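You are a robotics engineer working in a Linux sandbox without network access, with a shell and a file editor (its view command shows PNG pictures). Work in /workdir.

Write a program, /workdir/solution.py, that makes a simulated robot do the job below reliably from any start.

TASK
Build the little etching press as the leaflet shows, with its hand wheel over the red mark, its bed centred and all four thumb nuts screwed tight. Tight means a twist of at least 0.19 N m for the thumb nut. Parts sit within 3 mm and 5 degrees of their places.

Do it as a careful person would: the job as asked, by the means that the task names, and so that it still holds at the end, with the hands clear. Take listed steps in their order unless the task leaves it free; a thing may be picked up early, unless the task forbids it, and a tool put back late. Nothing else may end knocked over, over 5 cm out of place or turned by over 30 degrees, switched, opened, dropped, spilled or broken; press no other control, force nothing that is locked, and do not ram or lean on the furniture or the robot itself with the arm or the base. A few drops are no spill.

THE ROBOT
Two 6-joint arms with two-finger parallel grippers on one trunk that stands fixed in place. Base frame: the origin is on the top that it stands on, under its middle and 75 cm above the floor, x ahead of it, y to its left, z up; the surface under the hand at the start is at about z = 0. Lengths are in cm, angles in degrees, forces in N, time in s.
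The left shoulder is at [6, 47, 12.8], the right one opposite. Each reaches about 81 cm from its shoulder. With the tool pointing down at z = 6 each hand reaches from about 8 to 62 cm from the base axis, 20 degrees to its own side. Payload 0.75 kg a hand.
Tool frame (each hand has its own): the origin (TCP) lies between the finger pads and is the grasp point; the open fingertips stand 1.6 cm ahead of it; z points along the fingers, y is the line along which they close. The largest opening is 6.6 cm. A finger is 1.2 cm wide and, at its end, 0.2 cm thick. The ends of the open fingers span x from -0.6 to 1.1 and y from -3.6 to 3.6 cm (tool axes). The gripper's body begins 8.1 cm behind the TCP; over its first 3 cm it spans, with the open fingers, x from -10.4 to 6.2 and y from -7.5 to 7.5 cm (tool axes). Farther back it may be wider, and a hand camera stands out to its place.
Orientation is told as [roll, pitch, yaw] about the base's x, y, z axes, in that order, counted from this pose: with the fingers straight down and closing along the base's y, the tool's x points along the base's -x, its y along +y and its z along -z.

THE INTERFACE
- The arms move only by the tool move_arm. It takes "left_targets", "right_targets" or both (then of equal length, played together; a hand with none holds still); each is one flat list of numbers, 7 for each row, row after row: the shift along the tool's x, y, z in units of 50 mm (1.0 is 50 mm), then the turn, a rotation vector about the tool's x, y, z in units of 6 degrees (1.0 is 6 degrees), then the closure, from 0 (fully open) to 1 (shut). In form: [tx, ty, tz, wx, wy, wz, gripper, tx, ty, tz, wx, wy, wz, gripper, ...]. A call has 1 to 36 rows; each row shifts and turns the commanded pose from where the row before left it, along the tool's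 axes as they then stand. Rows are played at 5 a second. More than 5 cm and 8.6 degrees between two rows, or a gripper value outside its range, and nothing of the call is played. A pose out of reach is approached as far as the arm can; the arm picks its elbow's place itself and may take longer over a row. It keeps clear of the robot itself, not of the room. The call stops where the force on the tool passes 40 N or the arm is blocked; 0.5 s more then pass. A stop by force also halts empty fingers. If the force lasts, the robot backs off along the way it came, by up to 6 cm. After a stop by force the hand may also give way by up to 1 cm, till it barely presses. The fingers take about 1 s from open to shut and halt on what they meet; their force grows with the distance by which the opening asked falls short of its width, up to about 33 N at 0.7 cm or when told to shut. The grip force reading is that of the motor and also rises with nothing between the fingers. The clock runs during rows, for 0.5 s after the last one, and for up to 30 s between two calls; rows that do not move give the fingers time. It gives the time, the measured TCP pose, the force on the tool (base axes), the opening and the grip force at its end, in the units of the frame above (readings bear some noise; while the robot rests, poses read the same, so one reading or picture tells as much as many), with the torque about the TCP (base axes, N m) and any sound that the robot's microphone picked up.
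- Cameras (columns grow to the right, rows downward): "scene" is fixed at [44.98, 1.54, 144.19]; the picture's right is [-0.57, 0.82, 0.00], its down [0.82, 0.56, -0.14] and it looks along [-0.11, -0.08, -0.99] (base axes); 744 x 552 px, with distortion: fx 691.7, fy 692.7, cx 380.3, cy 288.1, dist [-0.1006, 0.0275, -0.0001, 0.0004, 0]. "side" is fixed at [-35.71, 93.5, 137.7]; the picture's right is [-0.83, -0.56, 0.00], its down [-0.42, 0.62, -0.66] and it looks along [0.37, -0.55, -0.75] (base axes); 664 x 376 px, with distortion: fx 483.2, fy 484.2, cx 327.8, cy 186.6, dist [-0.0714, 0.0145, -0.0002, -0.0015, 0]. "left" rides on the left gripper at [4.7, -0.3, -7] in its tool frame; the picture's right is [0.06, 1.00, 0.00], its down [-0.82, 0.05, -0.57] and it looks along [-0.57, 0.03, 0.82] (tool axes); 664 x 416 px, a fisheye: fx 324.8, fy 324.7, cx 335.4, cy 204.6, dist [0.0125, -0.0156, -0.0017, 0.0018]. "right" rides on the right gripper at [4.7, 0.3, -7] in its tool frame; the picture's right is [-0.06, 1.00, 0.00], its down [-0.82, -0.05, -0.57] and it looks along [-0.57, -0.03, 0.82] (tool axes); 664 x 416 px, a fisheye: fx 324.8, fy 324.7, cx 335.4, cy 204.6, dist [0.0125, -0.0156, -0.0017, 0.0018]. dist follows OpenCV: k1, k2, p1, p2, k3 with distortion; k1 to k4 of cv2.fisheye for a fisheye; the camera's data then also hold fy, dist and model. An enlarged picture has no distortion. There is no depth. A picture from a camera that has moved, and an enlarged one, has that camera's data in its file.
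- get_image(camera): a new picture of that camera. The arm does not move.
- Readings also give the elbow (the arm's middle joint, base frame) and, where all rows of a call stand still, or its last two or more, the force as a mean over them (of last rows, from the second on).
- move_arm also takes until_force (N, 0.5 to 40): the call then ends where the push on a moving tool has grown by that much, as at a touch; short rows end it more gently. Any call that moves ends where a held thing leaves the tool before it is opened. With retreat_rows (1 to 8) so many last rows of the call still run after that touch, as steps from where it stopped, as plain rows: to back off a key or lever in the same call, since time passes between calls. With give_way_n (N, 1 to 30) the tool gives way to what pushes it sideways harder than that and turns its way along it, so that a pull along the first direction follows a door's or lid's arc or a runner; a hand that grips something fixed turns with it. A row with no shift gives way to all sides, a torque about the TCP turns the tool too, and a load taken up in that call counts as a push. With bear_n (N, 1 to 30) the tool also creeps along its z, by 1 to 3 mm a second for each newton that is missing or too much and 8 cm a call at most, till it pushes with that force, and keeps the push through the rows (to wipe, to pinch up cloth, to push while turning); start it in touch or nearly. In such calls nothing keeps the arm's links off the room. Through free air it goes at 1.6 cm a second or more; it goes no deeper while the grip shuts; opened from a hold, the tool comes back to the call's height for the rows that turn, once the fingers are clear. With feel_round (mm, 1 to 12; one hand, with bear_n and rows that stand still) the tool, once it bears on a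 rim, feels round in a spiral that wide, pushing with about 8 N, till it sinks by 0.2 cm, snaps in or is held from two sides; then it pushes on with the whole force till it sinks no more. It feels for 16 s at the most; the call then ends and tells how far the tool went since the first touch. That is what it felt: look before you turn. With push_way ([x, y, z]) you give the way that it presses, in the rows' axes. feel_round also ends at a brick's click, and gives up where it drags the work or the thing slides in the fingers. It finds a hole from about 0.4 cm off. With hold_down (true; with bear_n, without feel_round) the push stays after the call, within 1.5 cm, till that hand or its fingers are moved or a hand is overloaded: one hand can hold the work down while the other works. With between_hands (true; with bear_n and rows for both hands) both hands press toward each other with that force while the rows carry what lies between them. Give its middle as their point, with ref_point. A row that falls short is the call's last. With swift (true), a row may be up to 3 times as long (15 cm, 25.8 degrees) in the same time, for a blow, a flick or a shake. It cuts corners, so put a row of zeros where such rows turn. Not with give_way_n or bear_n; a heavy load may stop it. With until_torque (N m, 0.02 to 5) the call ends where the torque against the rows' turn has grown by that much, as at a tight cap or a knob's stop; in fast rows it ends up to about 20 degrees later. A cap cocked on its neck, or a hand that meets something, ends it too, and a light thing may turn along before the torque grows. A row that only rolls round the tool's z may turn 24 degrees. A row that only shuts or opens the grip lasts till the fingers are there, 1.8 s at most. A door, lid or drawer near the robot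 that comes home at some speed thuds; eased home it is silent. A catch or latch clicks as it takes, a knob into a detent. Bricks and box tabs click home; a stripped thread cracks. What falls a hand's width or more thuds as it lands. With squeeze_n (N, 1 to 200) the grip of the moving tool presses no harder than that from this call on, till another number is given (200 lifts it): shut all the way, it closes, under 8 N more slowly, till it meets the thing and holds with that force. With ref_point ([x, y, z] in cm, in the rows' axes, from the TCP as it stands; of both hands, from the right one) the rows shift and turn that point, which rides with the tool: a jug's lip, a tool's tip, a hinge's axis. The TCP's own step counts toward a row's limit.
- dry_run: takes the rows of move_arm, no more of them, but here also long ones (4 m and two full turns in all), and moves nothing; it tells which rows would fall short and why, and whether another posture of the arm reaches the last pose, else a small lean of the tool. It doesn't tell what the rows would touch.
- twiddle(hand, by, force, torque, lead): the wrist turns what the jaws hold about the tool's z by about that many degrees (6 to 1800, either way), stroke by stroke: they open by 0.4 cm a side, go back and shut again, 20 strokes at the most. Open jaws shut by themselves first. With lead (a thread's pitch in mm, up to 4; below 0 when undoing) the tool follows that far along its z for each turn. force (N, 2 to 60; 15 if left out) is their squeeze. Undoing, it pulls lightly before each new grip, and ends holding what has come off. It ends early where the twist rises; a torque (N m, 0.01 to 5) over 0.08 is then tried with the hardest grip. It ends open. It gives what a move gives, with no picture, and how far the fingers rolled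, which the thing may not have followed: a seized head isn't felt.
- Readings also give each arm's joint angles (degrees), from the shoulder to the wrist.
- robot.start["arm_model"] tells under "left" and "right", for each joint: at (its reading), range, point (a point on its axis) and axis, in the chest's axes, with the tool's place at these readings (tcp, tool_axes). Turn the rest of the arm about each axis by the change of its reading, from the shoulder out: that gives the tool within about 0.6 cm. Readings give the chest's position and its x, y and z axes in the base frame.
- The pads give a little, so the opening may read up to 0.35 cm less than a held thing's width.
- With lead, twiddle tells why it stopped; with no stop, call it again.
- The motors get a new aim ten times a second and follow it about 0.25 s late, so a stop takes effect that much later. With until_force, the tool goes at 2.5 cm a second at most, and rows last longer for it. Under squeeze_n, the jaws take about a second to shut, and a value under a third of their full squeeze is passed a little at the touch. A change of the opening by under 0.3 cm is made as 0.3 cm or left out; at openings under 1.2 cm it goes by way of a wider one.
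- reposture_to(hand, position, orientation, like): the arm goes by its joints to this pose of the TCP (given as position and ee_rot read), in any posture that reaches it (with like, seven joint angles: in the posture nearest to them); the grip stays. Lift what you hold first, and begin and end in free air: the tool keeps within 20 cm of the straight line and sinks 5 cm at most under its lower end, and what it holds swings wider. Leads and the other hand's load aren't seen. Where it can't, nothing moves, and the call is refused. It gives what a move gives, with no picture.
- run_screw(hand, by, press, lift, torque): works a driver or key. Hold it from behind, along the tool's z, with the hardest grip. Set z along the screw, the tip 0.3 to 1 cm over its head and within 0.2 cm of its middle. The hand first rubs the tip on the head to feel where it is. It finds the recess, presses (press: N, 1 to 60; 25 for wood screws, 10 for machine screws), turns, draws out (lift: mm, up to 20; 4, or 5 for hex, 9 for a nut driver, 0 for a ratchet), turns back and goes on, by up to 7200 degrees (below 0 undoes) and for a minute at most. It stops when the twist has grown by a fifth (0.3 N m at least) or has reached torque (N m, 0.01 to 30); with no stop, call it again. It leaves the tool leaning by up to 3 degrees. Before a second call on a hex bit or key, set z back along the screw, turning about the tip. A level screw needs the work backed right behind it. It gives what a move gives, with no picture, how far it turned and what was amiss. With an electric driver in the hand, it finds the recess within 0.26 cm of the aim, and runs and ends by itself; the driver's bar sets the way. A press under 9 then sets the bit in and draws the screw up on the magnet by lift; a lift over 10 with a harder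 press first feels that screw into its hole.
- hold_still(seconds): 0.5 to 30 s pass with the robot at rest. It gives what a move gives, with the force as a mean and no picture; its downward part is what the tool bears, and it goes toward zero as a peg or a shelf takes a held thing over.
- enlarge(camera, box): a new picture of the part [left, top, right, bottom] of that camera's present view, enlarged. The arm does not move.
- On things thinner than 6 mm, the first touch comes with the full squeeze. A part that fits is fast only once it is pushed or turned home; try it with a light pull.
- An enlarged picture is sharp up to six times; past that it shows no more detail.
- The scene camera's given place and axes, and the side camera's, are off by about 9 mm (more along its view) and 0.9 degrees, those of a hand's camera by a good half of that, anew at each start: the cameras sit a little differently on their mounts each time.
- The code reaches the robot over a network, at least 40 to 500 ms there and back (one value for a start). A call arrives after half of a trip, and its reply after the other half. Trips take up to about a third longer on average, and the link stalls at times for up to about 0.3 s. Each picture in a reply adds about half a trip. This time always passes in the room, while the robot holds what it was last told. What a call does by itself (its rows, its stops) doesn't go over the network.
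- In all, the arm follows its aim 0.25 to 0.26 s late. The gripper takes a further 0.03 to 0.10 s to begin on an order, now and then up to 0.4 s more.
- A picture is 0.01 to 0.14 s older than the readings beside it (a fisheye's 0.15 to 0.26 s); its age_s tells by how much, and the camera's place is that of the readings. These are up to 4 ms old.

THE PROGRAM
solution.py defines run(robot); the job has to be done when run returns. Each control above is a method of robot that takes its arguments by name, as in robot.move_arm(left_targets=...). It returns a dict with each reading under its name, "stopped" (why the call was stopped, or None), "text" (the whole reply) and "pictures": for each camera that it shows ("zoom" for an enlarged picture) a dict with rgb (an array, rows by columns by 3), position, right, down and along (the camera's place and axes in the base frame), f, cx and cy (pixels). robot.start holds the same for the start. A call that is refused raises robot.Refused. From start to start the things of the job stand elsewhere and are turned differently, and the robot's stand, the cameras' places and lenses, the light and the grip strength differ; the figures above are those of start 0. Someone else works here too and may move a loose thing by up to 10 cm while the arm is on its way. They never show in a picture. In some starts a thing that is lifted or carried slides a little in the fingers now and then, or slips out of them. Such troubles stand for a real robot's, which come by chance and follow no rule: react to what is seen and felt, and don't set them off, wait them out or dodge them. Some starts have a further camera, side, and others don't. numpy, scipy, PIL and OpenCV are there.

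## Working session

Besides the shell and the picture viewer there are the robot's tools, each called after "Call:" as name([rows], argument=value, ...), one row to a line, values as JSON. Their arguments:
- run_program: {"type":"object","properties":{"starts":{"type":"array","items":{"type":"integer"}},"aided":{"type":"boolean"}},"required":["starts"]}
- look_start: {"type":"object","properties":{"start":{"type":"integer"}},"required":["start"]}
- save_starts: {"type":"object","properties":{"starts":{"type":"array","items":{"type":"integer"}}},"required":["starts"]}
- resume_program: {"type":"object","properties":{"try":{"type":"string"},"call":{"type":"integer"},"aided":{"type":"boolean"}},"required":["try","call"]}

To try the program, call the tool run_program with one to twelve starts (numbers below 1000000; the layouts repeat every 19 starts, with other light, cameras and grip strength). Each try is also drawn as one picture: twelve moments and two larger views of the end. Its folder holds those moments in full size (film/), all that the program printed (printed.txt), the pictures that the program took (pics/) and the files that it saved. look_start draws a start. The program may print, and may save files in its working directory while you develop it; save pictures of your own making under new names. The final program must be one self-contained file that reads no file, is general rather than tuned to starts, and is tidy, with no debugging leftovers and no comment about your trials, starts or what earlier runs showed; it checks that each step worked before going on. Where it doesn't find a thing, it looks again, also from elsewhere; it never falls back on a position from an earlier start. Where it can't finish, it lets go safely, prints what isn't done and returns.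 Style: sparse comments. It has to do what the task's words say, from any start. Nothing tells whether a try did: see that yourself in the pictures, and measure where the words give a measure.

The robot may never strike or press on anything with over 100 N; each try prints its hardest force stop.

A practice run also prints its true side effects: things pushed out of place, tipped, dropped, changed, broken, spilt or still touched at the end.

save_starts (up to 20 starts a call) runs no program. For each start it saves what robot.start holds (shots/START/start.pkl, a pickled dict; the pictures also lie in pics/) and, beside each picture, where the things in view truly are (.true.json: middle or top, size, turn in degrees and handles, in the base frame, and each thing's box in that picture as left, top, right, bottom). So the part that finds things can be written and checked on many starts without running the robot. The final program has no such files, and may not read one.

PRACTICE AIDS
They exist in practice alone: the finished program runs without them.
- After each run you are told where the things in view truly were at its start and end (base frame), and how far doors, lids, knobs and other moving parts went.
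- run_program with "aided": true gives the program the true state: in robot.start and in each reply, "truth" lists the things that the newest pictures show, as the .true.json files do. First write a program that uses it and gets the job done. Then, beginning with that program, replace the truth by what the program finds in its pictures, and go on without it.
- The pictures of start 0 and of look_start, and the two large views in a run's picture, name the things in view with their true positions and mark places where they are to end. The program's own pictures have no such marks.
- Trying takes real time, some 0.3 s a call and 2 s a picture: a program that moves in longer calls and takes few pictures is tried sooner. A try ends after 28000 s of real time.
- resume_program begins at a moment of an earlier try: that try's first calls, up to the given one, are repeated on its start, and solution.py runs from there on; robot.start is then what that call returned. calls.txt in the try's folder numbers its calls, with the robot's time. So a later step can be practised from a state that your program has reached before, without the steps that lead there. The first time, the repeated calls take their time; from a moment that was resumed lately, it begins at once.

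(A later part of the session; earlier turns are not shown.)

View /workdir/pics/m.png

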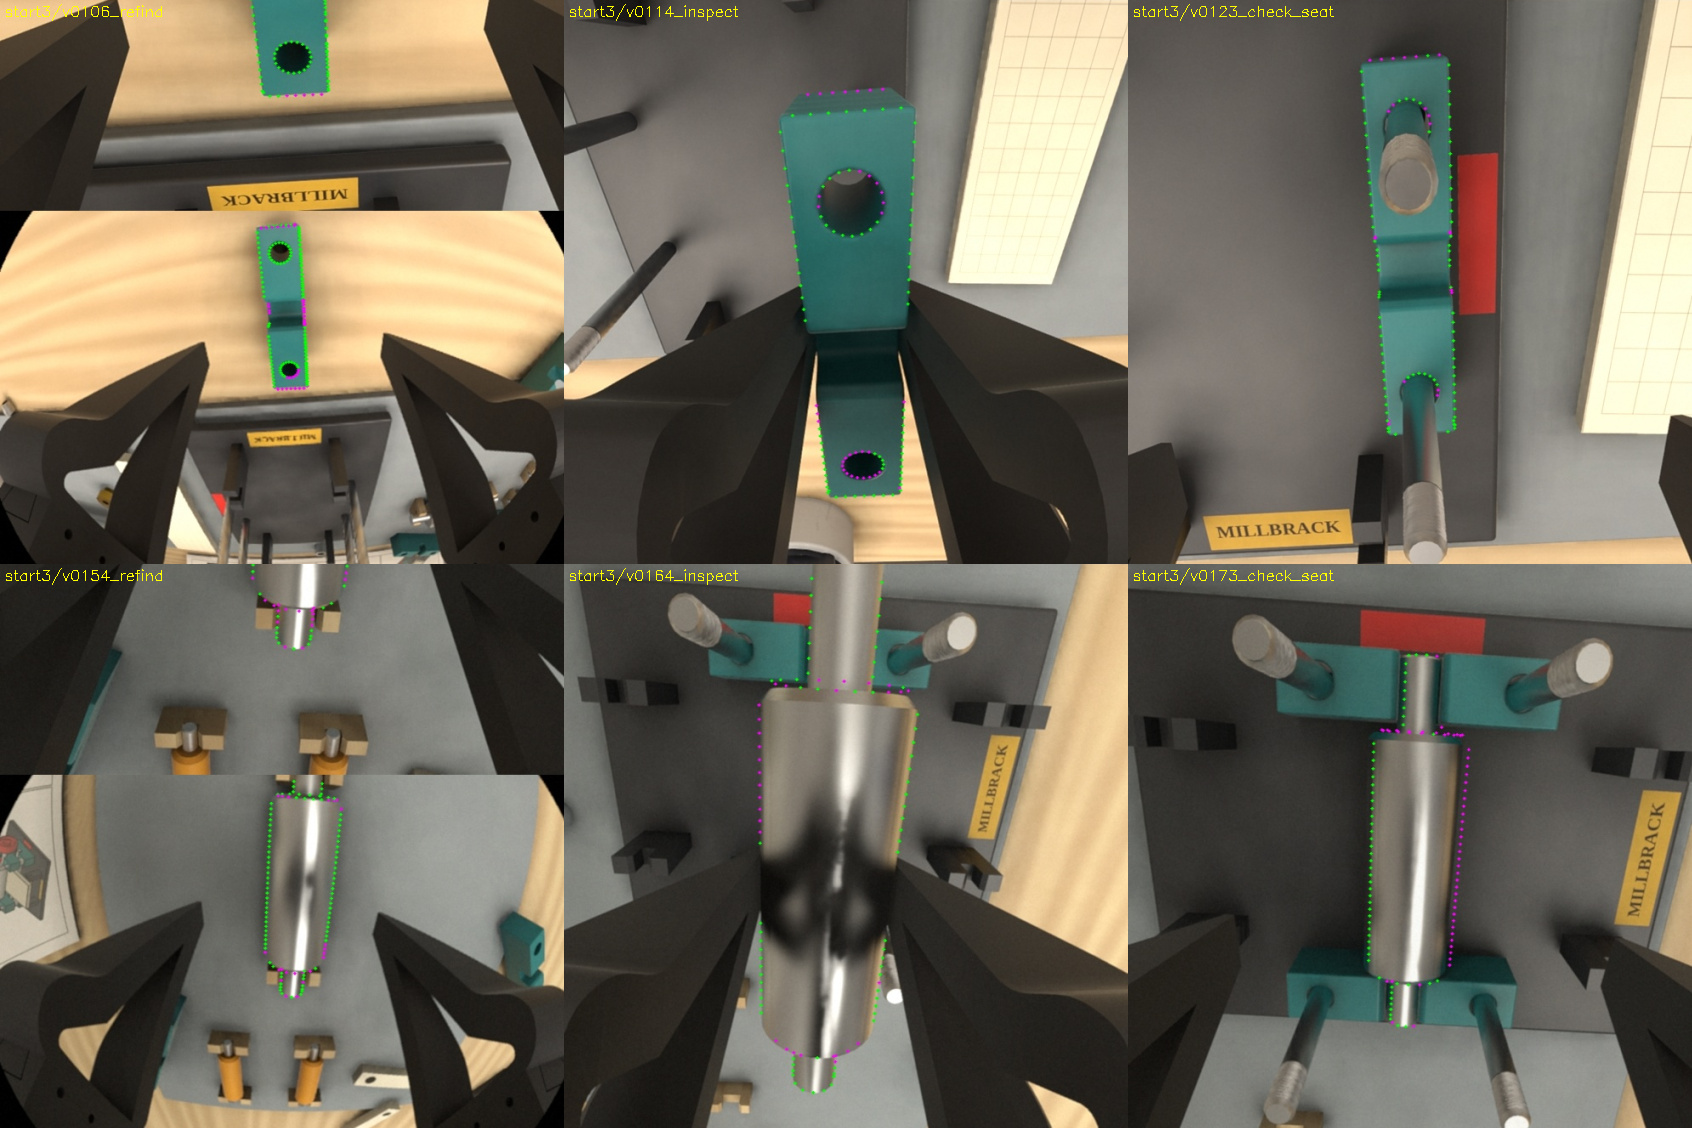

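```bash
cd /workdir && wc -l src/*.py dev/*.py && cat src/10_geom.py src/20_shapes.py
```

```text
   196 src/10_geom.py
   173 src/20_shapes.py
   222 src/30_vision.py
   106 src/35_find.py
   229 src/40_arm.py
   244 src/50_plan.py
   387 src/60_job.py
    39 dev/ba0.py
     7 dev/build.py
    20 dev/cal1.py
    51 dev/cal2.py
    21 dev/cal3.py
    51 dev/common.py
    17 dev/det1.py
    12 dev/fine1.py
    16 dev/fing1.py
    37 dev/fing2.py
    22 dev/fr1.py
    26 dev/fr2.py
    22 dev/fr3.py
    12 dev/geo1.py
    27 dev/geo2.py
    16 dev/hand1.py
    21 dev/kin.py
    82 dev/lib0.py
    12 dev/mont.py
    20 dev/mos1.py
    26 dev/off.py
     2 dev/only3.py
    79 dev/p_cal.py
    20 dev/p_fine.py
    48 dev/p_fric.py
    34 dev/plan1.py
    14 dev/plot.py
    20 dev/room.py
    65 dev/shapes_p.py
    85 dev/trace.py
    12 dev/zm.py
  2493 total
"""Builds the little etching press. Lengths are in cm and angles in degrees; poses are 4 x 4 matrices."""
import functools
import itertools

import cv2
import numpy as np
from scipy.optimize import least_squares
from scipy.spatial import ConvexHull
from scipy.spatial.transform import Rotation

X, Y, Z = np.eye(3)
DOWN = np.diag([-1.0, 1.0, -1.0])
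RNG = np.random.default_rng(0)


# ---------------------------------------------------------------- geometry

def rot(v):
    return cv2.Rodrigues(np.radians(np.array(v, float)))[0]


def rotvec(R):
    return np.degrees(Rotation.from_matrix(R[:3, :3]).as_rotvec())


def frame(p=(0, 0, 0), R=None):
    T = np.eye(4)
    T[:3, 3] = p
    if R is not None:
        T[:3, :3] = R
    return T


def inv(T):
    return frame(-T[:3, :3].T @ T[:3, 3], T[:3, :3].T)


def apply(T, P):
    return np.asarray(P, float) @ T[:3, :3].T + T[:3, 3]


def norm(v):
    return np.linalg.norm(v, axis=-1)


def unit(v):
    v = np.asarray(v, float)
    return v / (norm(v)[..., None] + 1e-12)


def angle(a, b):
    return np.degrees(np.arccos(np.clip(unit(a) @ unit(b), -1, 1)))


def heading(v):
    return np.degrees(np.arctan2(v[1], v[0]))


def twist(d, pivot):
    """The motion that turns by d[3:] about pivot and shifts by d[:3]."""
    R = rot(d[3:])
    return frame(pivot - R @ pivot + d[:3], R)


def gap(A, B):
    """The shift and turn that take pose B to pose A."""
    return np.r_[A[:3, 3] - B[:3, 3], rotvec(A[:3, :3] @ B[:3, :3].T)]


def shifted(T, d):
    return frame(T[:3, 3] + d, T[:3, :3])


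def swing(a, b):
    """The least rotation that takes direction a to direction b."""
    n = np.cross(unit(a), unit(b))
    return rot(unit(n) * angle(a, b)) if norm(n) > 1e-9 else np.eye(3)


def between(A, B, step, turn):
    """Poses on the straight way from A to B, without A."""
    d = gap(B, A)
    n = max(1, int(np.ceil(max(norm(d[:3]) / step, norm(d[3:]) / turn))))
    return [frame(A[:3, 3] + d[:3] * i / n, rot(d[3:] * i / n) @ A[:3, :3]) for i in range(1, n + 1)]


def across(axis):
    a = unit(np.cross(axis, X if abs(axis[0]) < 0.9 else Y))
    return a, np.cross(axis, a)


def circle(centre, axis, r, n):
    a, b = across(unit(axis))
    t = np.arange(n)[:, None] * 2 * np.pi / n
    return centre + r * (a * np.cos(t) + b * np.sin(t)), b * np.cos(t) - a * np.sin(t)


def corners(lo, hi):
    return np.array(list(itertools.product(*zip(lo, hi))), float)


class Shape:
    """A thing's visible edges (sharp ones and outlines of round bodies) and the convex solids that it fills."""

    def __init__(self, spacing=0.25):
        self.spacing = spacing
        self.edges = np.zeros((0, 8))    # point, tangent, radius of the round body, colour
        self.solids = []
        self.hull, self.skin = np.zeros((2, 0, 3))

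    def add(self, P, T, r, colour):
        rows = np.c_[P, np.broadcast_to(T, P.shape), np.full(len(P), r), np.full(len(P), COLOURS.index(colour))]
        self.edges = np.r_[self.edges, rows]

    def line(self, a, b, colour, r=0.0, spacing=None):
        a, b = np.array(a, float), np.array(b, float)
        n = max(2, int(round(norm(b - a) / (spacing or self.spacing) + 0.13)))
        P = a + (b - a) * (np.arange(n)[:, None] + 0.8) / (n + 0.6)
        for side in ((r, -r) if r else (0,)):
            self.add(P, unit(b - a), side, colour)

    def lines(self, points, colour, **more):
            self.line(a, b, colour, **more)

    def ring(self, centre, axis, r, colour, n=20):
        self.add(*circle(np.array(centre, float), axis, r, n), 0, colour)

    def solid(self, points):
        hull, centre = ConvexHull(points), np.mean(points, 0)
        _, first = np.unique(hull.equations.round(5), axis=0, return_index=True)
        self.solids.append((hull.equations[first], centre, norm(points - centre).max()))
        self.hull = np.r_[self.hull, points]
        pairs = {pair for face in hull.simplices for pair in itertools.combinations(sorted(face), 2)}
        skin = np.concatenate([points] + [np.linspace(points[a], points[b], 2 + int(norm(points[a] - points[b]) / 0.4)) for a, b in pairs])
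        self.skin = np.r_[self.skin, skin[np.unique(np.round(skin / 0.3), axis=0, return_index=True)[1]]]

    def box(self, lo, hi, colour=None):
        P = corners(lo, hi)
        self.solid(P)
        for a, b in itertools.combinations(P, 2):
            if colour and np.count_nonzero(a != b) == 1:
                self.line(a, b, colour)
        return self

    def drum(self, a, b, r, colour=None, bevel=0.0, ends=(0, 1), n=20, spacing=None):
        a, b = np.array(a, float), np.array(b, float)
        axis = unit(b - a)
        self.solid(np.r_[circle(a + axis * bevel, axis, r, 12)[0], circle(b - axis * bevel, axis, r, 12)[0]])
        if colour:
            self.line(a + axis * bevel, b - axis * bevel, colour, r, spacing)
            for end in ends:
                self.ring((a, b)[end], axis, r - bevel, colour, n)
        return self

    def include(self, other, T):
        E = other.edges.copy()
        E[:, :3], E[:, 3:6] = apply(T, E[:, :3]), E[:, 3:6] @ T[:3, :3].T
        self.edges = np.r_[self.edges, E]
        self.solids += [(planes @ inv(T), apply(T, centre), size) for planes, centre, size in other.solids]
        self.hull, self.skin = np.r_[self.hull, apply(T, other.hull)], np.r_[self.skin, apply(T, other.skin)]
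        return self

    def outline(self, eye):
        """Edge points, tangents and colours as seen from eye."""
        P, T, r = self.edges[:, :3], self.edges[:, 3:6], self.edges[:, 6:7]
        sight = eye - P
        sight = sight - T * np.sum(sight * T, 1, keepdims=True)
        lean = np.clip(np.abs(r) / (norm(sight)[:, None] + 1e-9), 0, 1)
        sight = unit(sight)
        return P + r * np.sqrt(1 - lean ** 2) * np.cross(T, sight) + np.abs(r) * lean * sight, T, self.edges[:, 7].astype(int)

    def hides(self, eye, P, margin=-0.04):
        hidden = np.zeros(len(P), bool)
        ray = P - eye
        for planes, centre, size in self.solids:
            t = np.clip(ray @ (centre - eye) / np.sum(ray * ray, 1), 0, 1)
            near = np.flatnonzero(~hidden & (norm(eye + t[:, None] * ray - centre) < size + max(margin, 0)))
            if len(near):
                start = planes[:, :3] @ eye + planes[:, 3] - margin
                rate = ray[near] @ planes[:, :3].T + 1e-12
                t = -start / rate
                enter = np.where(rate < 0, t, 0).max(1)
                leave = np.where(rate > 0, t, 1).min(1)
                hidden[near] = np.maximum(enter, 0) < np.minimum(leave, 1)
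        return hidden

    def distance(self, P, cap=2.0):
        """About how far each point lies outside the solids."""
        d = np.full(len(P), cap)
        for planes, centre, size in self.solids:
            near = np.flatnonzero(norm(P - centre) < size + cap)
            if len(near):
                d[near] = np.minimum(d[near], (P[near] @ planes[:, :3].T + planes[:, 3]).max(1))
        return d


# ---------------------------------------------------------------- the kit and the gripper

COLOURS = ("any", "teal", "red", "gold", "cream", "dark")
MAT, PLATE = 0.8, 2.0    # heights over the table
POST_TOP = 10.38
TIP, OPEN = 1.6, 6.6
PAD = 0.35    # the middle of the pads along the tool's x


def base_shape():
    s = Shape(0.4)
    s.box((-9.93, -7.43, -1.2), (9.93, 7.43, -0.03))
    x, y, r = 9.78, 7.28, 0.19
    s.lines([(x, y, -r), (-x, y, -r), (-x, -y, -r), (x, -y, -r), (x, y, -r)], "dark", r=r, spacing=0.6)
    for a, b in itertools.product((-1, 1), repeat=2):
        foot = np.array([3 * a, 5 * b, 0])
        s.drum(foot, foot + Z * (POST_TOP - 0.1), 0.393)
        s.line(foot + Z * 0.3, foot + Z * (POST_TOP - 0.2), "any", 0.393)
        s.ring(foot + Z * POST_TOP, Z, 0.3, "any", 12)
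        x, top, floor = 7.5 * a, 4.02, 2.72
        s.box((x - 1.2, 3 * b, 0), (x + 1.2, 3.8 * b, floor))
        for k in (-1, 1):
            s.box((x + 0.335 * k, 3 * b, 0), (x + 1.2 * k, 3.8 * b, top))
            s.line((x + 1.2 * k, 3 * b, top), (x + 1.2 * k, 3.8 * b, top), "dark")
            for y in (3 * b, 3.8 * b):
                s.lines([(x + 1.2 * k, y, 0), (x + 1.2 * k, y, top), (x + 0.535 * k, y, top)], "dark")
                s.lines([(x, y, floor), (x + 0.335 * k, y, floor), (x + 0.335 * k, y, top - 0.2)], "dark")
    for colour, x0, x1, y0, y1 in (("red", -2.015, 2.015, -7.305, -6.275), ("gold", -9.7, -8.285, -2.505, 2.505)):
        s.lines([(x, y, 0.02) for x, y in ((x0, y0), (x1, y0), (x1, y1), (x0, y1), (x0, y0))], colour, spacing=0.2)
    return s


def block_shape():
    s = Shape()
    s.box((-4.2, -0.9, -1.5), (4.2, 0.9, 0.2))
    for a in (-1, 1):
        s.box((0.65 * a, -0.9, -1.5), (4.2 * a, 0.9, 1.5))
        for z in (-1.5, 1.5):
            s.line((4.2 * a, -0.9, z), (4.2 * a, 0.9, z), "teal")
            s.ring((3 * a, 0, z), Z, 0.48, "teal")
        for y in (-0.9, 0.9):
            s.lines([(0, y, -1.5), (4.2 * a, y, -1.5), (4.2 * a, y, 1.5), (0.85 * a, y, 1.5)], "teal")
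            s.line((0.65 * a, y, 0.5), (0.65 * a, y, 1.3), "teal")
            s.line((0, y, 0.2), (0.35 * a, y, 0.2), "teal")
    return s


def bar_shape():
    s = Shape()
    s.box((-4.2, -0.9, -0.5), (4.2, 0.9, 0.5), "cream")
    for a, b in itertools.product((-1, 1), repeat=2):
        s.ring((3 * a, 0, 0.5 * b), Z, 0.48, "cream")
    return s


def bed_shape():
    s = Shape(0.4)
    s.box((-10, -2.9, -0.6), (10, 2.9, 0.6), "cream")
    return s


def sleeve_shape():
    s = Shape(0.15)
    s.drum(-0.7 * Z, 0.7 * Z, 0.8, "any", n=28)
    for z in (-0.7, 0.7):
        s.ring(z * Z, Z, 0.45, "any")
    return s


def nut_shape():
    s = Shape(0.15)
    s.drum(-0.17 * Z, 0.85 * Z, 1.19, "gold", n=28)
    s.drum(-0.85 * Z, -0.17 * Z, 0.8, "gold", ends=(0,))
    for z in (-0.85, 0.85):
        s.ring(z * Z, Z, 0.42, "gold")
    return s


def roller_shape(r, half, axle, end, colour, wheel=False):
    s = Shape()
    s.drum(-half * Y, half * Y, r, colour, 0.2)
    s.drum(half * Y, end * Y, axle, "any", ends=(1,), n=12)
    s.drum(-half * Y, -(7.9 if wheel else end) * Y, axle, "any", ends=() if wheel else (1,), n=12)
    if wheel:
        s.drum(-7.9 * Y, -9.2 * Y, 2.8, "red", 0.15, n=36)
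    return s


@functools.lru_cache(None)
def finger_shape(opening):
    s = Shape()
    sections = ((TIP, -0.2, 0.9, 0, 0.2), (-4, -2, 2.2, 0.45, 2.4), (-5, -2.4, 2.8, 0.5, 2.5), (-7.7, -2, 2.4, 0.4, 2.6))
    for k in (-1, 1):
        s.solid(np.array([(x, k * (opening / 2 + y), z) for z, x0, x1, y0, y1 in sections for x in (x0, x1) for y in (y0, y1)]))
    return s


@functools.lru_cache(None)
def hand_shape(opening):
    s = Shape().include(finger_shape(opening), frame())
    s.box((-2.1, -7.6, -10.4), (2.5, 7.6, -7.6))
    s.box((4, -1.3, -9.3), (6.4, 1.3, -6.7))
    s.box((-10.6, -2.4, -15.3), (-3, 2.4, -10))
    s.box((-3.4, -3.4, -23), (3.4, 3.4, -9.3))
    return s


class Kind:
    """A sort of part: how it can lie, which turns leave it the same, and how the fingers can take it."""

    def __init__(self, name, count, shape, colour, rests, turns, grips, pad=PAD):
        self.name, self.count, self.shape, self.colour = name, count, shape, colour
        self.rests = [rot(v) for v in rests]
        self.turns = np.array([frame(R=R) for R in turns])
        self.grasps, self.widths = [], []
        for (axis, width, point, depth), lean, flip in itertools.product(grips, range(0, 360, 9), (1, -1)):
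            z = rot(axis * lean) @ (X if axis[2] else Z)
            x = np.cross(flip * axis, z)
            self.grasps.append(frame(point + z * (depth - TIP) - x * pad, np.c_[x, flip * axis, z]))
            self.widths.append(width)

    def lying(self, rest, x, y, floor, yaw):
        return frame((x, y, floor - (self.shape.hull @ rest[2]).min()), rot(Z * yaw) @ rest)

    def yaws(self, rest, step):
        """The turns on the table that give different poses."""
        same = [heading(R[:, 0]) % 360 for R in rest @ self.turns[:, :3, :3] @ rest.T if R[2, 2] > 0.999]
        return np.arange(0, min([a for a in same if a > 1] + [360]) - 1, step)


O = np.zeros(3)
HALF = [rot(Z * a) for a in (0, 180)]
ROUND = [rot(Z * a) for a in range(0, 360, 15)]
BASE = Kind("base", 1, base_shape(), "dark", [O], HALF[:1], [])
BLOCK = Kind("bearing block", 4, block_shape(), "teal", [O, 90 * X, 90 * Y, 180 * X], HALF,
             [(Y, 1.8, O, 0.8), (Z, 3.0, 1.75 * X, 0.6), (Z, 3.0, -1.75 * X, 0.6)])
BAR = Kind("bridge bar", 2, bar_shape(), "cream", [O, 90 * X, 90 * Y], HALF + [R @ rot(180 * X) for R in HALF],
           [(Y, 1.8, O, 0.38), (Y, 1.8, 1.6 * X, 0.38), (Y, 1.8, -1.6 * X, 0.38), (Z, 1.0, O, 0.6)])
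BED = Kind("bed", 1, bed_shape(), "cream", [O], HALF, [(Y, 5.8, O, 0.3)])
SLEEVE = Kind("sleeve", 4, sleeve_shape(), "any", [O, 90 * Y], ROUND + [R @ rot(180 * Y) for R in ROUND], [(Y, 1.6, O, 0.55)])
NUT = Kind("thumb nut", 4, nut_shape(), "gold", [O, 90 * Y, 180 * Y], ROUND, [(Y, 2.35, 0.3 * Z, 0.85)], pad=0)
LOWER = Kind("lower roller", 1, roller_shape(1.5, 4, 0.6, 6, "any"), "any", [O], HALF, [(X, 3.0, O, 0.7)])
THIN = Kind("thin roller", 2, roller_shape(0.8, 2.85, 0.3, 3.9, "gold"), "gold", [O], HALF, [(X, 1.6, O, 0.55)])
TOP = Kind("top roller", 1, roller_shape(1.5, 4, 0.6, 6, "any", True), "any", [O], HALF[:1], [(X, 3.0, -1.0 * Y, 0.8)])
MARK = Kind("red mark", 1, Shape().box((-2, -0.5, 0), (2, 0.5, 0.1)), "red", [O], HALF, [])
CRADLES = {kind: Shape().box((-w, a, -1.2), (w, b, 0.2)).box((-w, -b, -1.2), (w, -a, 0.2))
           for kind, w, a, b in ((LOWER, 1.6, 4.3, 5.6), (TOP, 1.6, 4.3, 5.6), (THIN, 1.3, 3.0, 3.9))}
KINDS = (TOP, BED, BLOCK, BAR, THIN, NUT, LOWER, SLEEVE)


class Thing:
    """A part, where it was last seen."""

    def __init__(self, kind, T):
        self.kind, self.shape, self.T, self.seated = kind, kind.shape, T, False


class Seat:
    """A part's place in the base's frame, and how far above it the part first meets the press."""

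    def __init__(self, kind, x, y, z, entry=None):
        self.kind, self.T, self.threaded, self.thing = kind, frame((x, y, z)), entry is None, None
        over_posts = POST_TOP - z - kind.shape.hull[:, 2].min()
        self.entry, self.lift = over_posts if entry is None else entry, over_posts + 1.4


def leaflet():
    posts = list(itertools.product((-3, 3), (-5, 5)))
    return ([Seat(BLOCK, 0, y, 1.5) for y in (-5, 5)] + [Seat(LOWER, 0, 0, 2.3, 2.2)]
            + [Seat(THIN, x, 0, 3.0, 1.8) for x in (-7.5, 7.5)] + [Seat(SLEEVE, x, y, 3.7) for x, y in posts]
            + [Seat(BED, 0, 0, 4.4, 0.25)] + [Seat(BLOCK, 0, y, 5.9) for y in (-5, 5)] + [Seat(TOP, 0, 0, 6.7, 2.2)]
            + [Seat(BAR, 0, y, 7.9) for y in (-5, 5)] + [Seat(NUT, x, y, 9.25) for x, y in posts])
```

```bash
cd /workdir && cat src/30_vision.py src/35_find.py
```

```text
# ---------------------------------------------------------------- pictures

def ramp(x, lo, hi):
    return np.clip((x - lo) / (hi - lo), 0, 1)


def likeness(rgb, colour):
    """How well pixels match a colour, from 0 to 1."""
    r, g, b = (rgb[..., i] + 4 for i in range(3))
    if colour == "teal":
        return ramp(np.minimum(g, 1.15 * b) / r, 1.25, 1.55)
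    if colour == "red":
        return ramp(r / np.maximum(g, b), 1.9, 2.6)
    if colour == "gold":
        return ramp(r / b, 2.1, 2.9) * ramp(g / r, 0.38, 0.48) * ramp(r, 25, 45)
    if colour == "cream":
        return ramp(b / r, 0.6, 0.68) * ramp(r / b, 0.98, 1.04) * ramp(g, 95, 135)
    if colour == "dark":
        return ramp(-np.maximum(r, np.maximum(g, b)), -125, -95)
    return np.ones_like(r)


class View:
    """A picture with its camera's pose (x right, y down, z along)."""

    def __init__(self, picture):
        self.rgb = np.asarray(picture["rgb"])
        axes = np.array([picture["right"], picture["down"], picture["along"]], float).T
        self.T = frame(picture["position"], Rotation.from_matrix(axes).as_matrix())
        self.f = np.array([picture["f"], picture.get("fy", picture["f"])])
        self.c = np.array([picture["cx"], picture["cy"]])
        self.dist = picture.get("dist")
        self.fisheye = picture.get("model") == "fisheye"
        self.size = np.array(self.rgb.shape[1::-1])
        self.smooth = cv2.GaussianBlur(self.rgb.astype(np.float32), (0, 0), 0.8)
        self.tone = np.sqrt(self.smooth + 6) * 10
        self.blind = []    # shapes that hide things from this camera, with their poses in its frame
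        self.maps = {}

    def bend(self, r):
        k = self.dist
        if self.fisheye:
            t = np.arctan(r)
            return t * (1 + k[0] * t ** 2 + k[1] * t ** 4 + k[2] * t ** 6 + k[3] * t ** 8)
        return r if k is None else r * (1 + k[0] * r ** 2 + k[1] * r ** 4)

    def project(self, P):
        Q = apply(inv(self.T), P)
        u = Q[..., :2] / np.maximum(Q[..., 2:], 1e-3)
        r = norm(u)[..., None] + 1e-9
        return u * self.bend(r) / r * self.f + self.c

    def rays(self, uv):
        u = (np.asarray(uv, float) - self.c) / self.f
        r = norm(u)[..., None] + 1e-9
        table = np.tan(np.linspace(0, 1.3 if self.fisheye else 1.1, 600))
        u = u / r * np.interp(r, self.bend(table), table)
        return unit(np.concatenate([u, np.ones_like(r)], -1)) @ self.T[:3, :3].T

    def ground(self, uv, z):
        ray = self.rays(uv)
        return self.T[:3, 3] + ray * ((z - self.T[2, 3]) / np.minimum(ray[..., 2:], -0.02))

    def covers(self, P, border=4):
        uv = self.project(P)
        ahead = unit(P - self.T[:3, 3]) @ self.T[:3, 2] > 0.55
        return ahead & (uv > border).all(-1) & (uv < self.size - 1 - border).all(-1)

    def sees(self, P, others=()):
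        seen = self.covers(P)
        for shape, T in [(shape, self.T @ T) for shape, T in self.blind] + list(others):
            back = inv(T)
            seen[seen] = ~shape.hides(apply(back, self.T[:3, 3]), apply(back, P[seen]), 0.06)
        return seen

    def sharpness(self, P, others=()):
        """How well points show: 1 when seen straight down from 30 cm, 0 when hidden."""
        d = self.T[:3, 3] - P
        return self.sees(P, others) * 30 * np.maximum(d[:, 2], 0) / norm(d) ** 2

    def sample(self, image, uv):
        uv = np.asarray(uv, np.float32)
        return cv2.remap(image, uv[..., 0], uv[..., 1], cv2.INTER_LINEAR, borderMode=cv2.BORDER_REPLICATE)

    def edge_maps(self, colour, level):
        """For eight directions, how near an edge of that colour is, in cells of 2 ** level pixels."""
        if (colour, level) not in self.maps:
            if level == 0:
                gx, gy = (cv2.Sobel(self.tone, cv2.CV_32F, *d, scale=1 / 8) for d in ((1, 0), (0, 1)))
                xx, yy, xy = (gx * gx).sum(2), (gy * gy).sum(2), (gx * gy).sum(2)
                power = np.sqrt(xx + yy)
                power = power ** 2 / (power ** 2 + (2.5 + 2 * np.median(power)) ** 2)
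                power *= 0.1 + 0.9 * cv2.dilate(likeness(self.smooth, colour), np.ones((5, 5)))
                way = np.arctan2(2 * xy, xx - yy)
                self.maps[colour, "raw", 0] = [power * ramp(np.cos(way - k * np.pi / 4), 0.55, 0.9) for k in range(8)]
            else:
                self.edge_maps(colour, level - 1)
                self.maps[colour, "raw", level] = [cv2.dilate(m, np.ones((2, 2)), anchor=(0, 0))[::2, ::2]
                                                   for m in self.maps[colour, "raw", level - 1]]
            self.maps[colour, level] = np.array([cv2.GaussianBlur(cv2.dilate(m, np.ones((2, 2))) if level else m, (0, 0), 0.9)
                                                 for m in self.maps[colour, "raw", level]], np.float32)
        return self.maps[colour, level]


class Trace:
    """The edges of a shape that one view shows, and how they move in the picture with the shape's pose."""

    def __init__(self, view, shape, T, pivot, others):
        eye = apply(inv(T), view.T[:3, 3])
        P, tangent, colour = shape.outline(eye)
        keep = np.flatnonzero(view.sees(apply(T, P), others))
        beyond = P + 0.3 * unit(P - eye) * (shape.edges[:, 6:7] != 0)
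        keep = keep[~shape.hides(eye, beyond[keep])]
        P, tangent = apply(T, P[keep]), tangent[keep] @ T[:3, :3].T
        uv = view.project(P)
        G = np.stack([view.project(P + 1e-3 * a) - uv for a in (X, Y, Z)], -1) / 1e-3
        along = np.einsum("nij,nj->ni", G, tangent)
        clear = norm(along) > 0.12 * norm(G.reshape(-1, 6))
        self.view, self.index, self.uv, self.colour = view, keep[clear], uv[clear], colour[keep[clear]]
        self.normal = unit(along[clear])[:, ::-1] * [1, -1]
        G, arm = G[clear], (P[clear] - pivot)[:, None]
        self.J = np.concatenate([G, np.radians(np.cross(arm, G))], -1)
        self.Jn = np.einsum("ni,nij->nj", self.normal, self.J)

    def support(self, twists, level):
        total = np.zeros(len(twists))
        way = np.round(np.arctan2(self.normal[:, 1], self.normal[:, 0]) * 8 / np.pi).astype(int) % 8
        every = 1 + len(self.uv) // 250
        for colour in np.unique(self.colour):
            maps = self.view.edge_maps(COLOURS[colour], level)
            i = np.flatnonzero(self.colour == colour)[::every]
            uv = self.uv[i] + (twists @ self.J[i].reshape(-1, 6).T).reshape(len(twists), -1, 2)
            uv = np.clip(np.round(uv / 2 ** level), 0, np.array(maps.shape[:0:-1]) - 1).astype(int)
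            total += every * maps[way[i], uv[..., 1], uv[..., 0]].sum(1)
        return total

    def measure(self, reach):
        """Along each normal: the offset of the likeliest edge, and its strength from 0 to 1."""
        t = np.arange(-reach - 3, reach + 4)
        line = self.uv[:, None] + self.normal[:, None] * t[:, None]
        side = self.normal[:, None, ::-1] * [1, -1]
        tone = sum(self.view.sample(self.view.tone, line + s * side) for s in (-1.5, 0, 1.5)) / 3
        rgb = self.view.sample(self.view.smooth, line)
        match = np.zeros(rgb.shape[:2])
        for colour in np.unique(self.colour):
            match[self.colour == colour] = likeness(rgb[self.colour == colour], COLOURS[colour])
        slope = norm(tone[:, 2:] - tone[:, :-2]) / 2
        before, here, after = slope[:, 1:-3], slope[:, 2:-2], slope[:, 3:-1]
        strength = here ** 2 / (here ** 2 + 2.5 ** 2) * (0.1 + 0.9 * np.maximum(match[:, :-6], match[:, 6:]))
        strength *= (here >= before) & (here > after)
        rank = strength * (1 + 0.12 * np.log(here + 1)) * np.exp(-(t[3:-3] / reach) ** 2)
        i, j = np.arange(len(rank)), rank.argmax(1)
        curve = np.minimum(before[i, j] - 2 * here[i, j] + after[i, j], -1e-6)
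        return t[3:-3][j] + np.clip(0.5 * (before[i, j] - after[i, j]) / curve, -0.5, 0.5), strength[i, j]


class Fit:
    """Lays a shape's edges on those in the views. The columns of prior are the twists about pivot by which T may be off."""

    def __init__(self, views, shape, T, prior, pivot=None, others=(), search=True):
        self.views, self.shape, self.others = views, shape, others
        self.start, self.prior = T, prior
        self.pivot = T[:3, 3].copy() if pivot is None else pivot
        self.x = np.zeros(prior.shape[1])
        self.T, self.score, self.count = T, 0.0, 0
        self.cov = prior @ prior.T
        if search:
            self.search()
        self.refine()

    def traces(self):
        self.T = twist(self.prior @ self.x, self.pivot) @ self.start
        pivot = self.pivot + (self.prior @ self.x)[:3]
        found = [Trace(view, self.shape, self.T, pivot, self.others) for view in self.views]
        return [trace for trace in found if len(trace.uv) > 3]

    def search(self):
        spread = np.eye(len(self.x))
        for _ in range(2):
            traces = self.traces()
            if not traces:
                return
            count = sum(len(trace.uv) for trace in traces)
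            crowd = self.x + 1.3 * RNG.normal(size=(1500, len(self.x))) @ spread.T
            crowd[0] = self.x
            blur = [np.sqrt(np.mean(np.sum((trace.Jn @ self.prior @ spread) ** 2, 1))) for trace in traces]
            stiff = sum((trace.Jn @ self.prior).T @ (trace.Jn @ self.prior) / b ** 2 for trace, b in zip(traces, blur)) / count
            for share in (0.3, 0.15, 0.08, 0.04, 0.04):
                levels = [int(np.clip(np.round(np.log2(share * b + 1e-9)), 0, 5)) for b in blur]
                worth = sum(trace.support((crowd - self.x) @ self.prior.T, level) for trace, level in zip(traces, levels))
                worth = worth / count - 0.004 * np.sum(crowd ** 2, 1)
                best = crowd[np.argsort(-worth)[:60]]
                jitter = np.linalg.cholesky(np.linalg.inv(stiff * len(self.x) / share ** 2 + 6 * np.eye(len(self.x))))
                crowd = np.r_[best, np.repeat(best, 10, 0) + RNG.normal(size=(600, len(self.x))) @ jitter.T]
            self.x = best[0]
            spread = 0.25 * spread

    def refine(self):
        for reach, width in ((7, 3.0), (4, 1.5), (3, 0.9), (3, 0.7)):
            traces = self.traces()
            if not traces:
                return
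            offset, strength = np.concatenate([trace.measure(reach) for trace in traces], 1)
            J = np.concatenate([trace.Jn for trace in traces]) @ self.prior
            step = np.zeros(len(self.x))
            for _ in range(5):
                weight = 0.4 * strength / (1 + ((offset - J @ step) / width) ** 2) ** 2
                H = J.T @ (weight[:, None] * J) + np.eye(len(step))
                step = np.linalg.solve(H, J.T @ (weight * offset) - self.x)
            self.x = self.x + step
        self.T = twist(self.prior @ self.x, self.pivot) @ self.start
        self.cov = self.prior @ np.linalg.inv(H) @ self.prior.T
        self.count = len(offset)
        self.score = float(np.mean(strength * np.exp(-((offset - J @ step) / 1.3) ** 2)))


def loose(shift, turn, R=None):
    """A prior of independent shifts and turns, along the axes of R."""
    prior = np.diag(np.r_[np.broadcast_to(shift, 3), np.broadcast_to(turn, 3)]).astype(float)
    return np.kron(np.eye(2), np.eye(3) if R is None else R[:3, :3]) @ prior[:, np.diag(prior) > 0]


# ---------------------------------------------------------------- finding things

def disc(diameter):
    return cv2.getStructuringElement(cv2.MORPH_ELLIPSE, (int(diameter / Chart.STEP) | 1,) * 2)


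class Chart:
    """The table from above, pieced together from views. Rows run along x and columns along y."""

    STEP, ORIGIN, SIZE = 0.16, np.array([-6.0, -64.0]), (425, 800)

    def __init__(self, views):
        self.views = views
        self.grid = np.dstack([self.ORIGIN + self.STEP * np.indices(self.SIZE).transpose(1, 2, 0), np.full(self.SIZE, 1.5)])
        total, weights = np.zeros(self.grid.shape, np.float32), np.zeros(self.SIZE, np.float32)
        coarse = self.grid[2::5, 2::5]
        for view in views:
            sharp = view.sharpness(coarse.reshape(-1, 3)).reshape(coarse.shape[:2])
            inside = ramp(cv2.distanceTransform((sharp > 0).astype(np.uint8), cv2.DIST_L2, 3), 1, 4)
            weight = cv2.resize((inside * sharp ** 6).astype(np.float32), self.SIZE[::-1]) ** 2
            total += view.sample(view.smooth, view.project(self.grid)) * weight[..., None]
            weights += weight
        self.rgb, self.shown = total / (weights[..., None] + 1e-20), weights > 1e-9
        inner = cv2.erode(self.shown.astype(np.uint8), disc(0.8))
        self.grain = [cv2.GaussianBlur(layer * inner, (0, 0), 0.8) for layer in self.edges(np.sqrt(self.rgb + 6) * 10, 4.0)]

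    @classmethod
    def cell(cls, P):
        cells = np.clip(np.round((P[..., :2] - cls.ORIGIN) / cls.STEP), 0, np.array(cls.SIZE) - 1)
        return tuple(np.moveaxis(np.nan_to_num(cells).astype(int), -1, 0))

    @staticmethod
    def edges(image, knee):
        """Edge strength, up to 1, times the cosine and the sine of twice its direction."""
        gx, gy = (np.atleast_3d(cv2.Sobel(image, cv2.CV_32F, *d, scale=1 / 8)) for d in ((1, 0), (0, 1)))
        xx, yy, xy = (gx * gx).sum(2), (gy * gy).sum(2), (gx * gy).sum(2)
        return np.array([xx - yy, 2 * xy]) / (xx + yy + knee ** 2)

    def paint(self, image, shape, T, origin):
        for planes, _, _ in shape.solids:
            own = shape.hull[(shape.hull @ planes[:, :3].T + planes[:, 3]).max(1) < 1e-6]
            cells = (apply(T, own)[:, 1::-1] - origin[::-1]) / self.STEP
            cv2.fillConvexPoly(image, cv2.convexHull(np.round(16 * cells).astype(np.int32)), 1, shift=4)
        return image

    def apart(self, placed):
        """How far each cell lies from the placed shapes, seen from above."""
        image = np.zeros(self.SIZE, np.uint8)
        for shape, T in placed:
            self.paint(image, shape, T, self.ORIGIN)
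        return cv2.distanceTransform(1 - image, cv2.DIST_L2, 5) * self.STEP

    def ground(self, B):
        """Which cells are table top, and their heights. The mat is known by the colour round the base."""
        def region(mask, width):
            mask = cv2.morphologyEx(mask.astype(np.uint8), cv2.MORPH_OPEN, disc(width))
            labels = cv2.connectedComponents(mask)[1]
            return (labels == labels[self.cell(B[:3, 3])]).astype(np.uint8)

        hue = np.log(cv2.medianBlur(self.rgb.astype(np.uint8), 7) + 8.0)
        hue -= hue.mean(2, keepdims=True)
        apart = self.apart([(BASE.shape, B)])
        to_mat = norm(hue - np.median(hue[(apart > 1) & (apart < 2.5) & self.shown], 0))
        to_wood = norm(hue - np.median(hue[(to_mat > 0.2) & (apart < 20) & self.shown], 0))
        mat = region((to_mat < np.minimum(to_wood, 0.2)) & self.shown | (apart < 1), 3.2)
        cv2.fillConvexPoly(mat, np.round(cv2.boxPoints(cv2.minAreaRect(cv2.findNonZero(mat)))).astype(np.int32), 1)
        table = region((to_wood < np.minimum(to_mat, 0.22)) & self.shown | (cv2.dilate(mat, disc(1.5)) > 0), 1.2)
        return cv2.morphologyEx(table, cv2.MORPH_CLOSE, disc(9)) > 0, np.where(apart == 0, PLATE, MAT * mat)

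    def guesses(self, kind, rest, free, count):
        """Where the outline of a kind fits best: x, y and yaw."""
        n = int(norm(kind.shape.hull @ rest[:2].T).max() / self.STEP) + 4
        j, i, w, h = cv2.boundingRect(free.astype(np.uint8))
        window = np.s_[max(i - n, 0):i + h + n, max(j - n, 0):j + w + n]
        colour = (likeness(self.rgb[window], kind.colour) * free[window]).astype(np.float32)
        scores, yaws = [], kind.yaws(rest, 15 if n < 15 else 7.5)
        for yaw in yaws:
            patch = self.paint(np.zeros((2 * n + 1,) * 2, np.float32), kind.shape, frame(R=rot(Z * yaw) @ rest), np.full(2, -n * self.STEP))
            pattern = self.edges(cv2.GaussianBlur(patch, (0, 0), 0.8), 0.25)
            outline = sum(cv2.filter2D(a[window], -1, b) for a, b in zip(self.grain, pattern / np.hypot(*pattern).sum()))
            scores.append((outline + 0.1) * cv2.filter2D(colour, -1, patch / patch.sum()) ** 2)
        best, found = np.max(scores, 0) * free[window], []
        for _ in range(count):
            i, j = np.unravel_index(best.argmax(), best.shape)
            if best[i, j] > 0.06:
                found.append((*self.grid[window][i, j, :2], yaws[np.argmax([score[i, j] for score in scores])]))
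            cv2.circle(best, (int(j), int(i)), max(9, n // 2), 0, -1)
        return found

    def find(self, kind, count, area, heights, known, hints=()):
        """Fits of up to count things of a kind in the area, apart from the known shapes; the best first."""
        free = area & self.shown & (self.apart(known) > 0.3)
        starts, fits, found = list(hints), [], []
        for rest in kind.rests:
            for (x, y, yaw), more in itertools.product(self.guesses(kind, rest, free, 2 * count), kind.yaws(rest, 180)):
                starts.append(kind.lying(rest, x, y, heights[self.cell(np.array([x, y]))], yaw + more))
        for T in starts:
            worth = [view.sharpness(apply(T, kind.shape.hull), known).mean() for view in self.views]
            views = [self.views[i] for i in np.argsort(worth)[:-4:-1] if worth[i] > 0.4 * max(worth)]
            fits.append(Fit(views, kind.shape, T, loose((0.4, 0.4, 0.3), (4, 4, 5)), others=known))
        for fit in sorted(fits, key=lambda fit: -fit.score):
            core = apply(fit.T, 0.6 * kind.shape.skin)
            if fit.score > 0.33 and all(kind.shape.distance(apply(inv(other.T), core)).min() > 0.1 for other in found):
                found.append(fit)
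        return found[:count]
```

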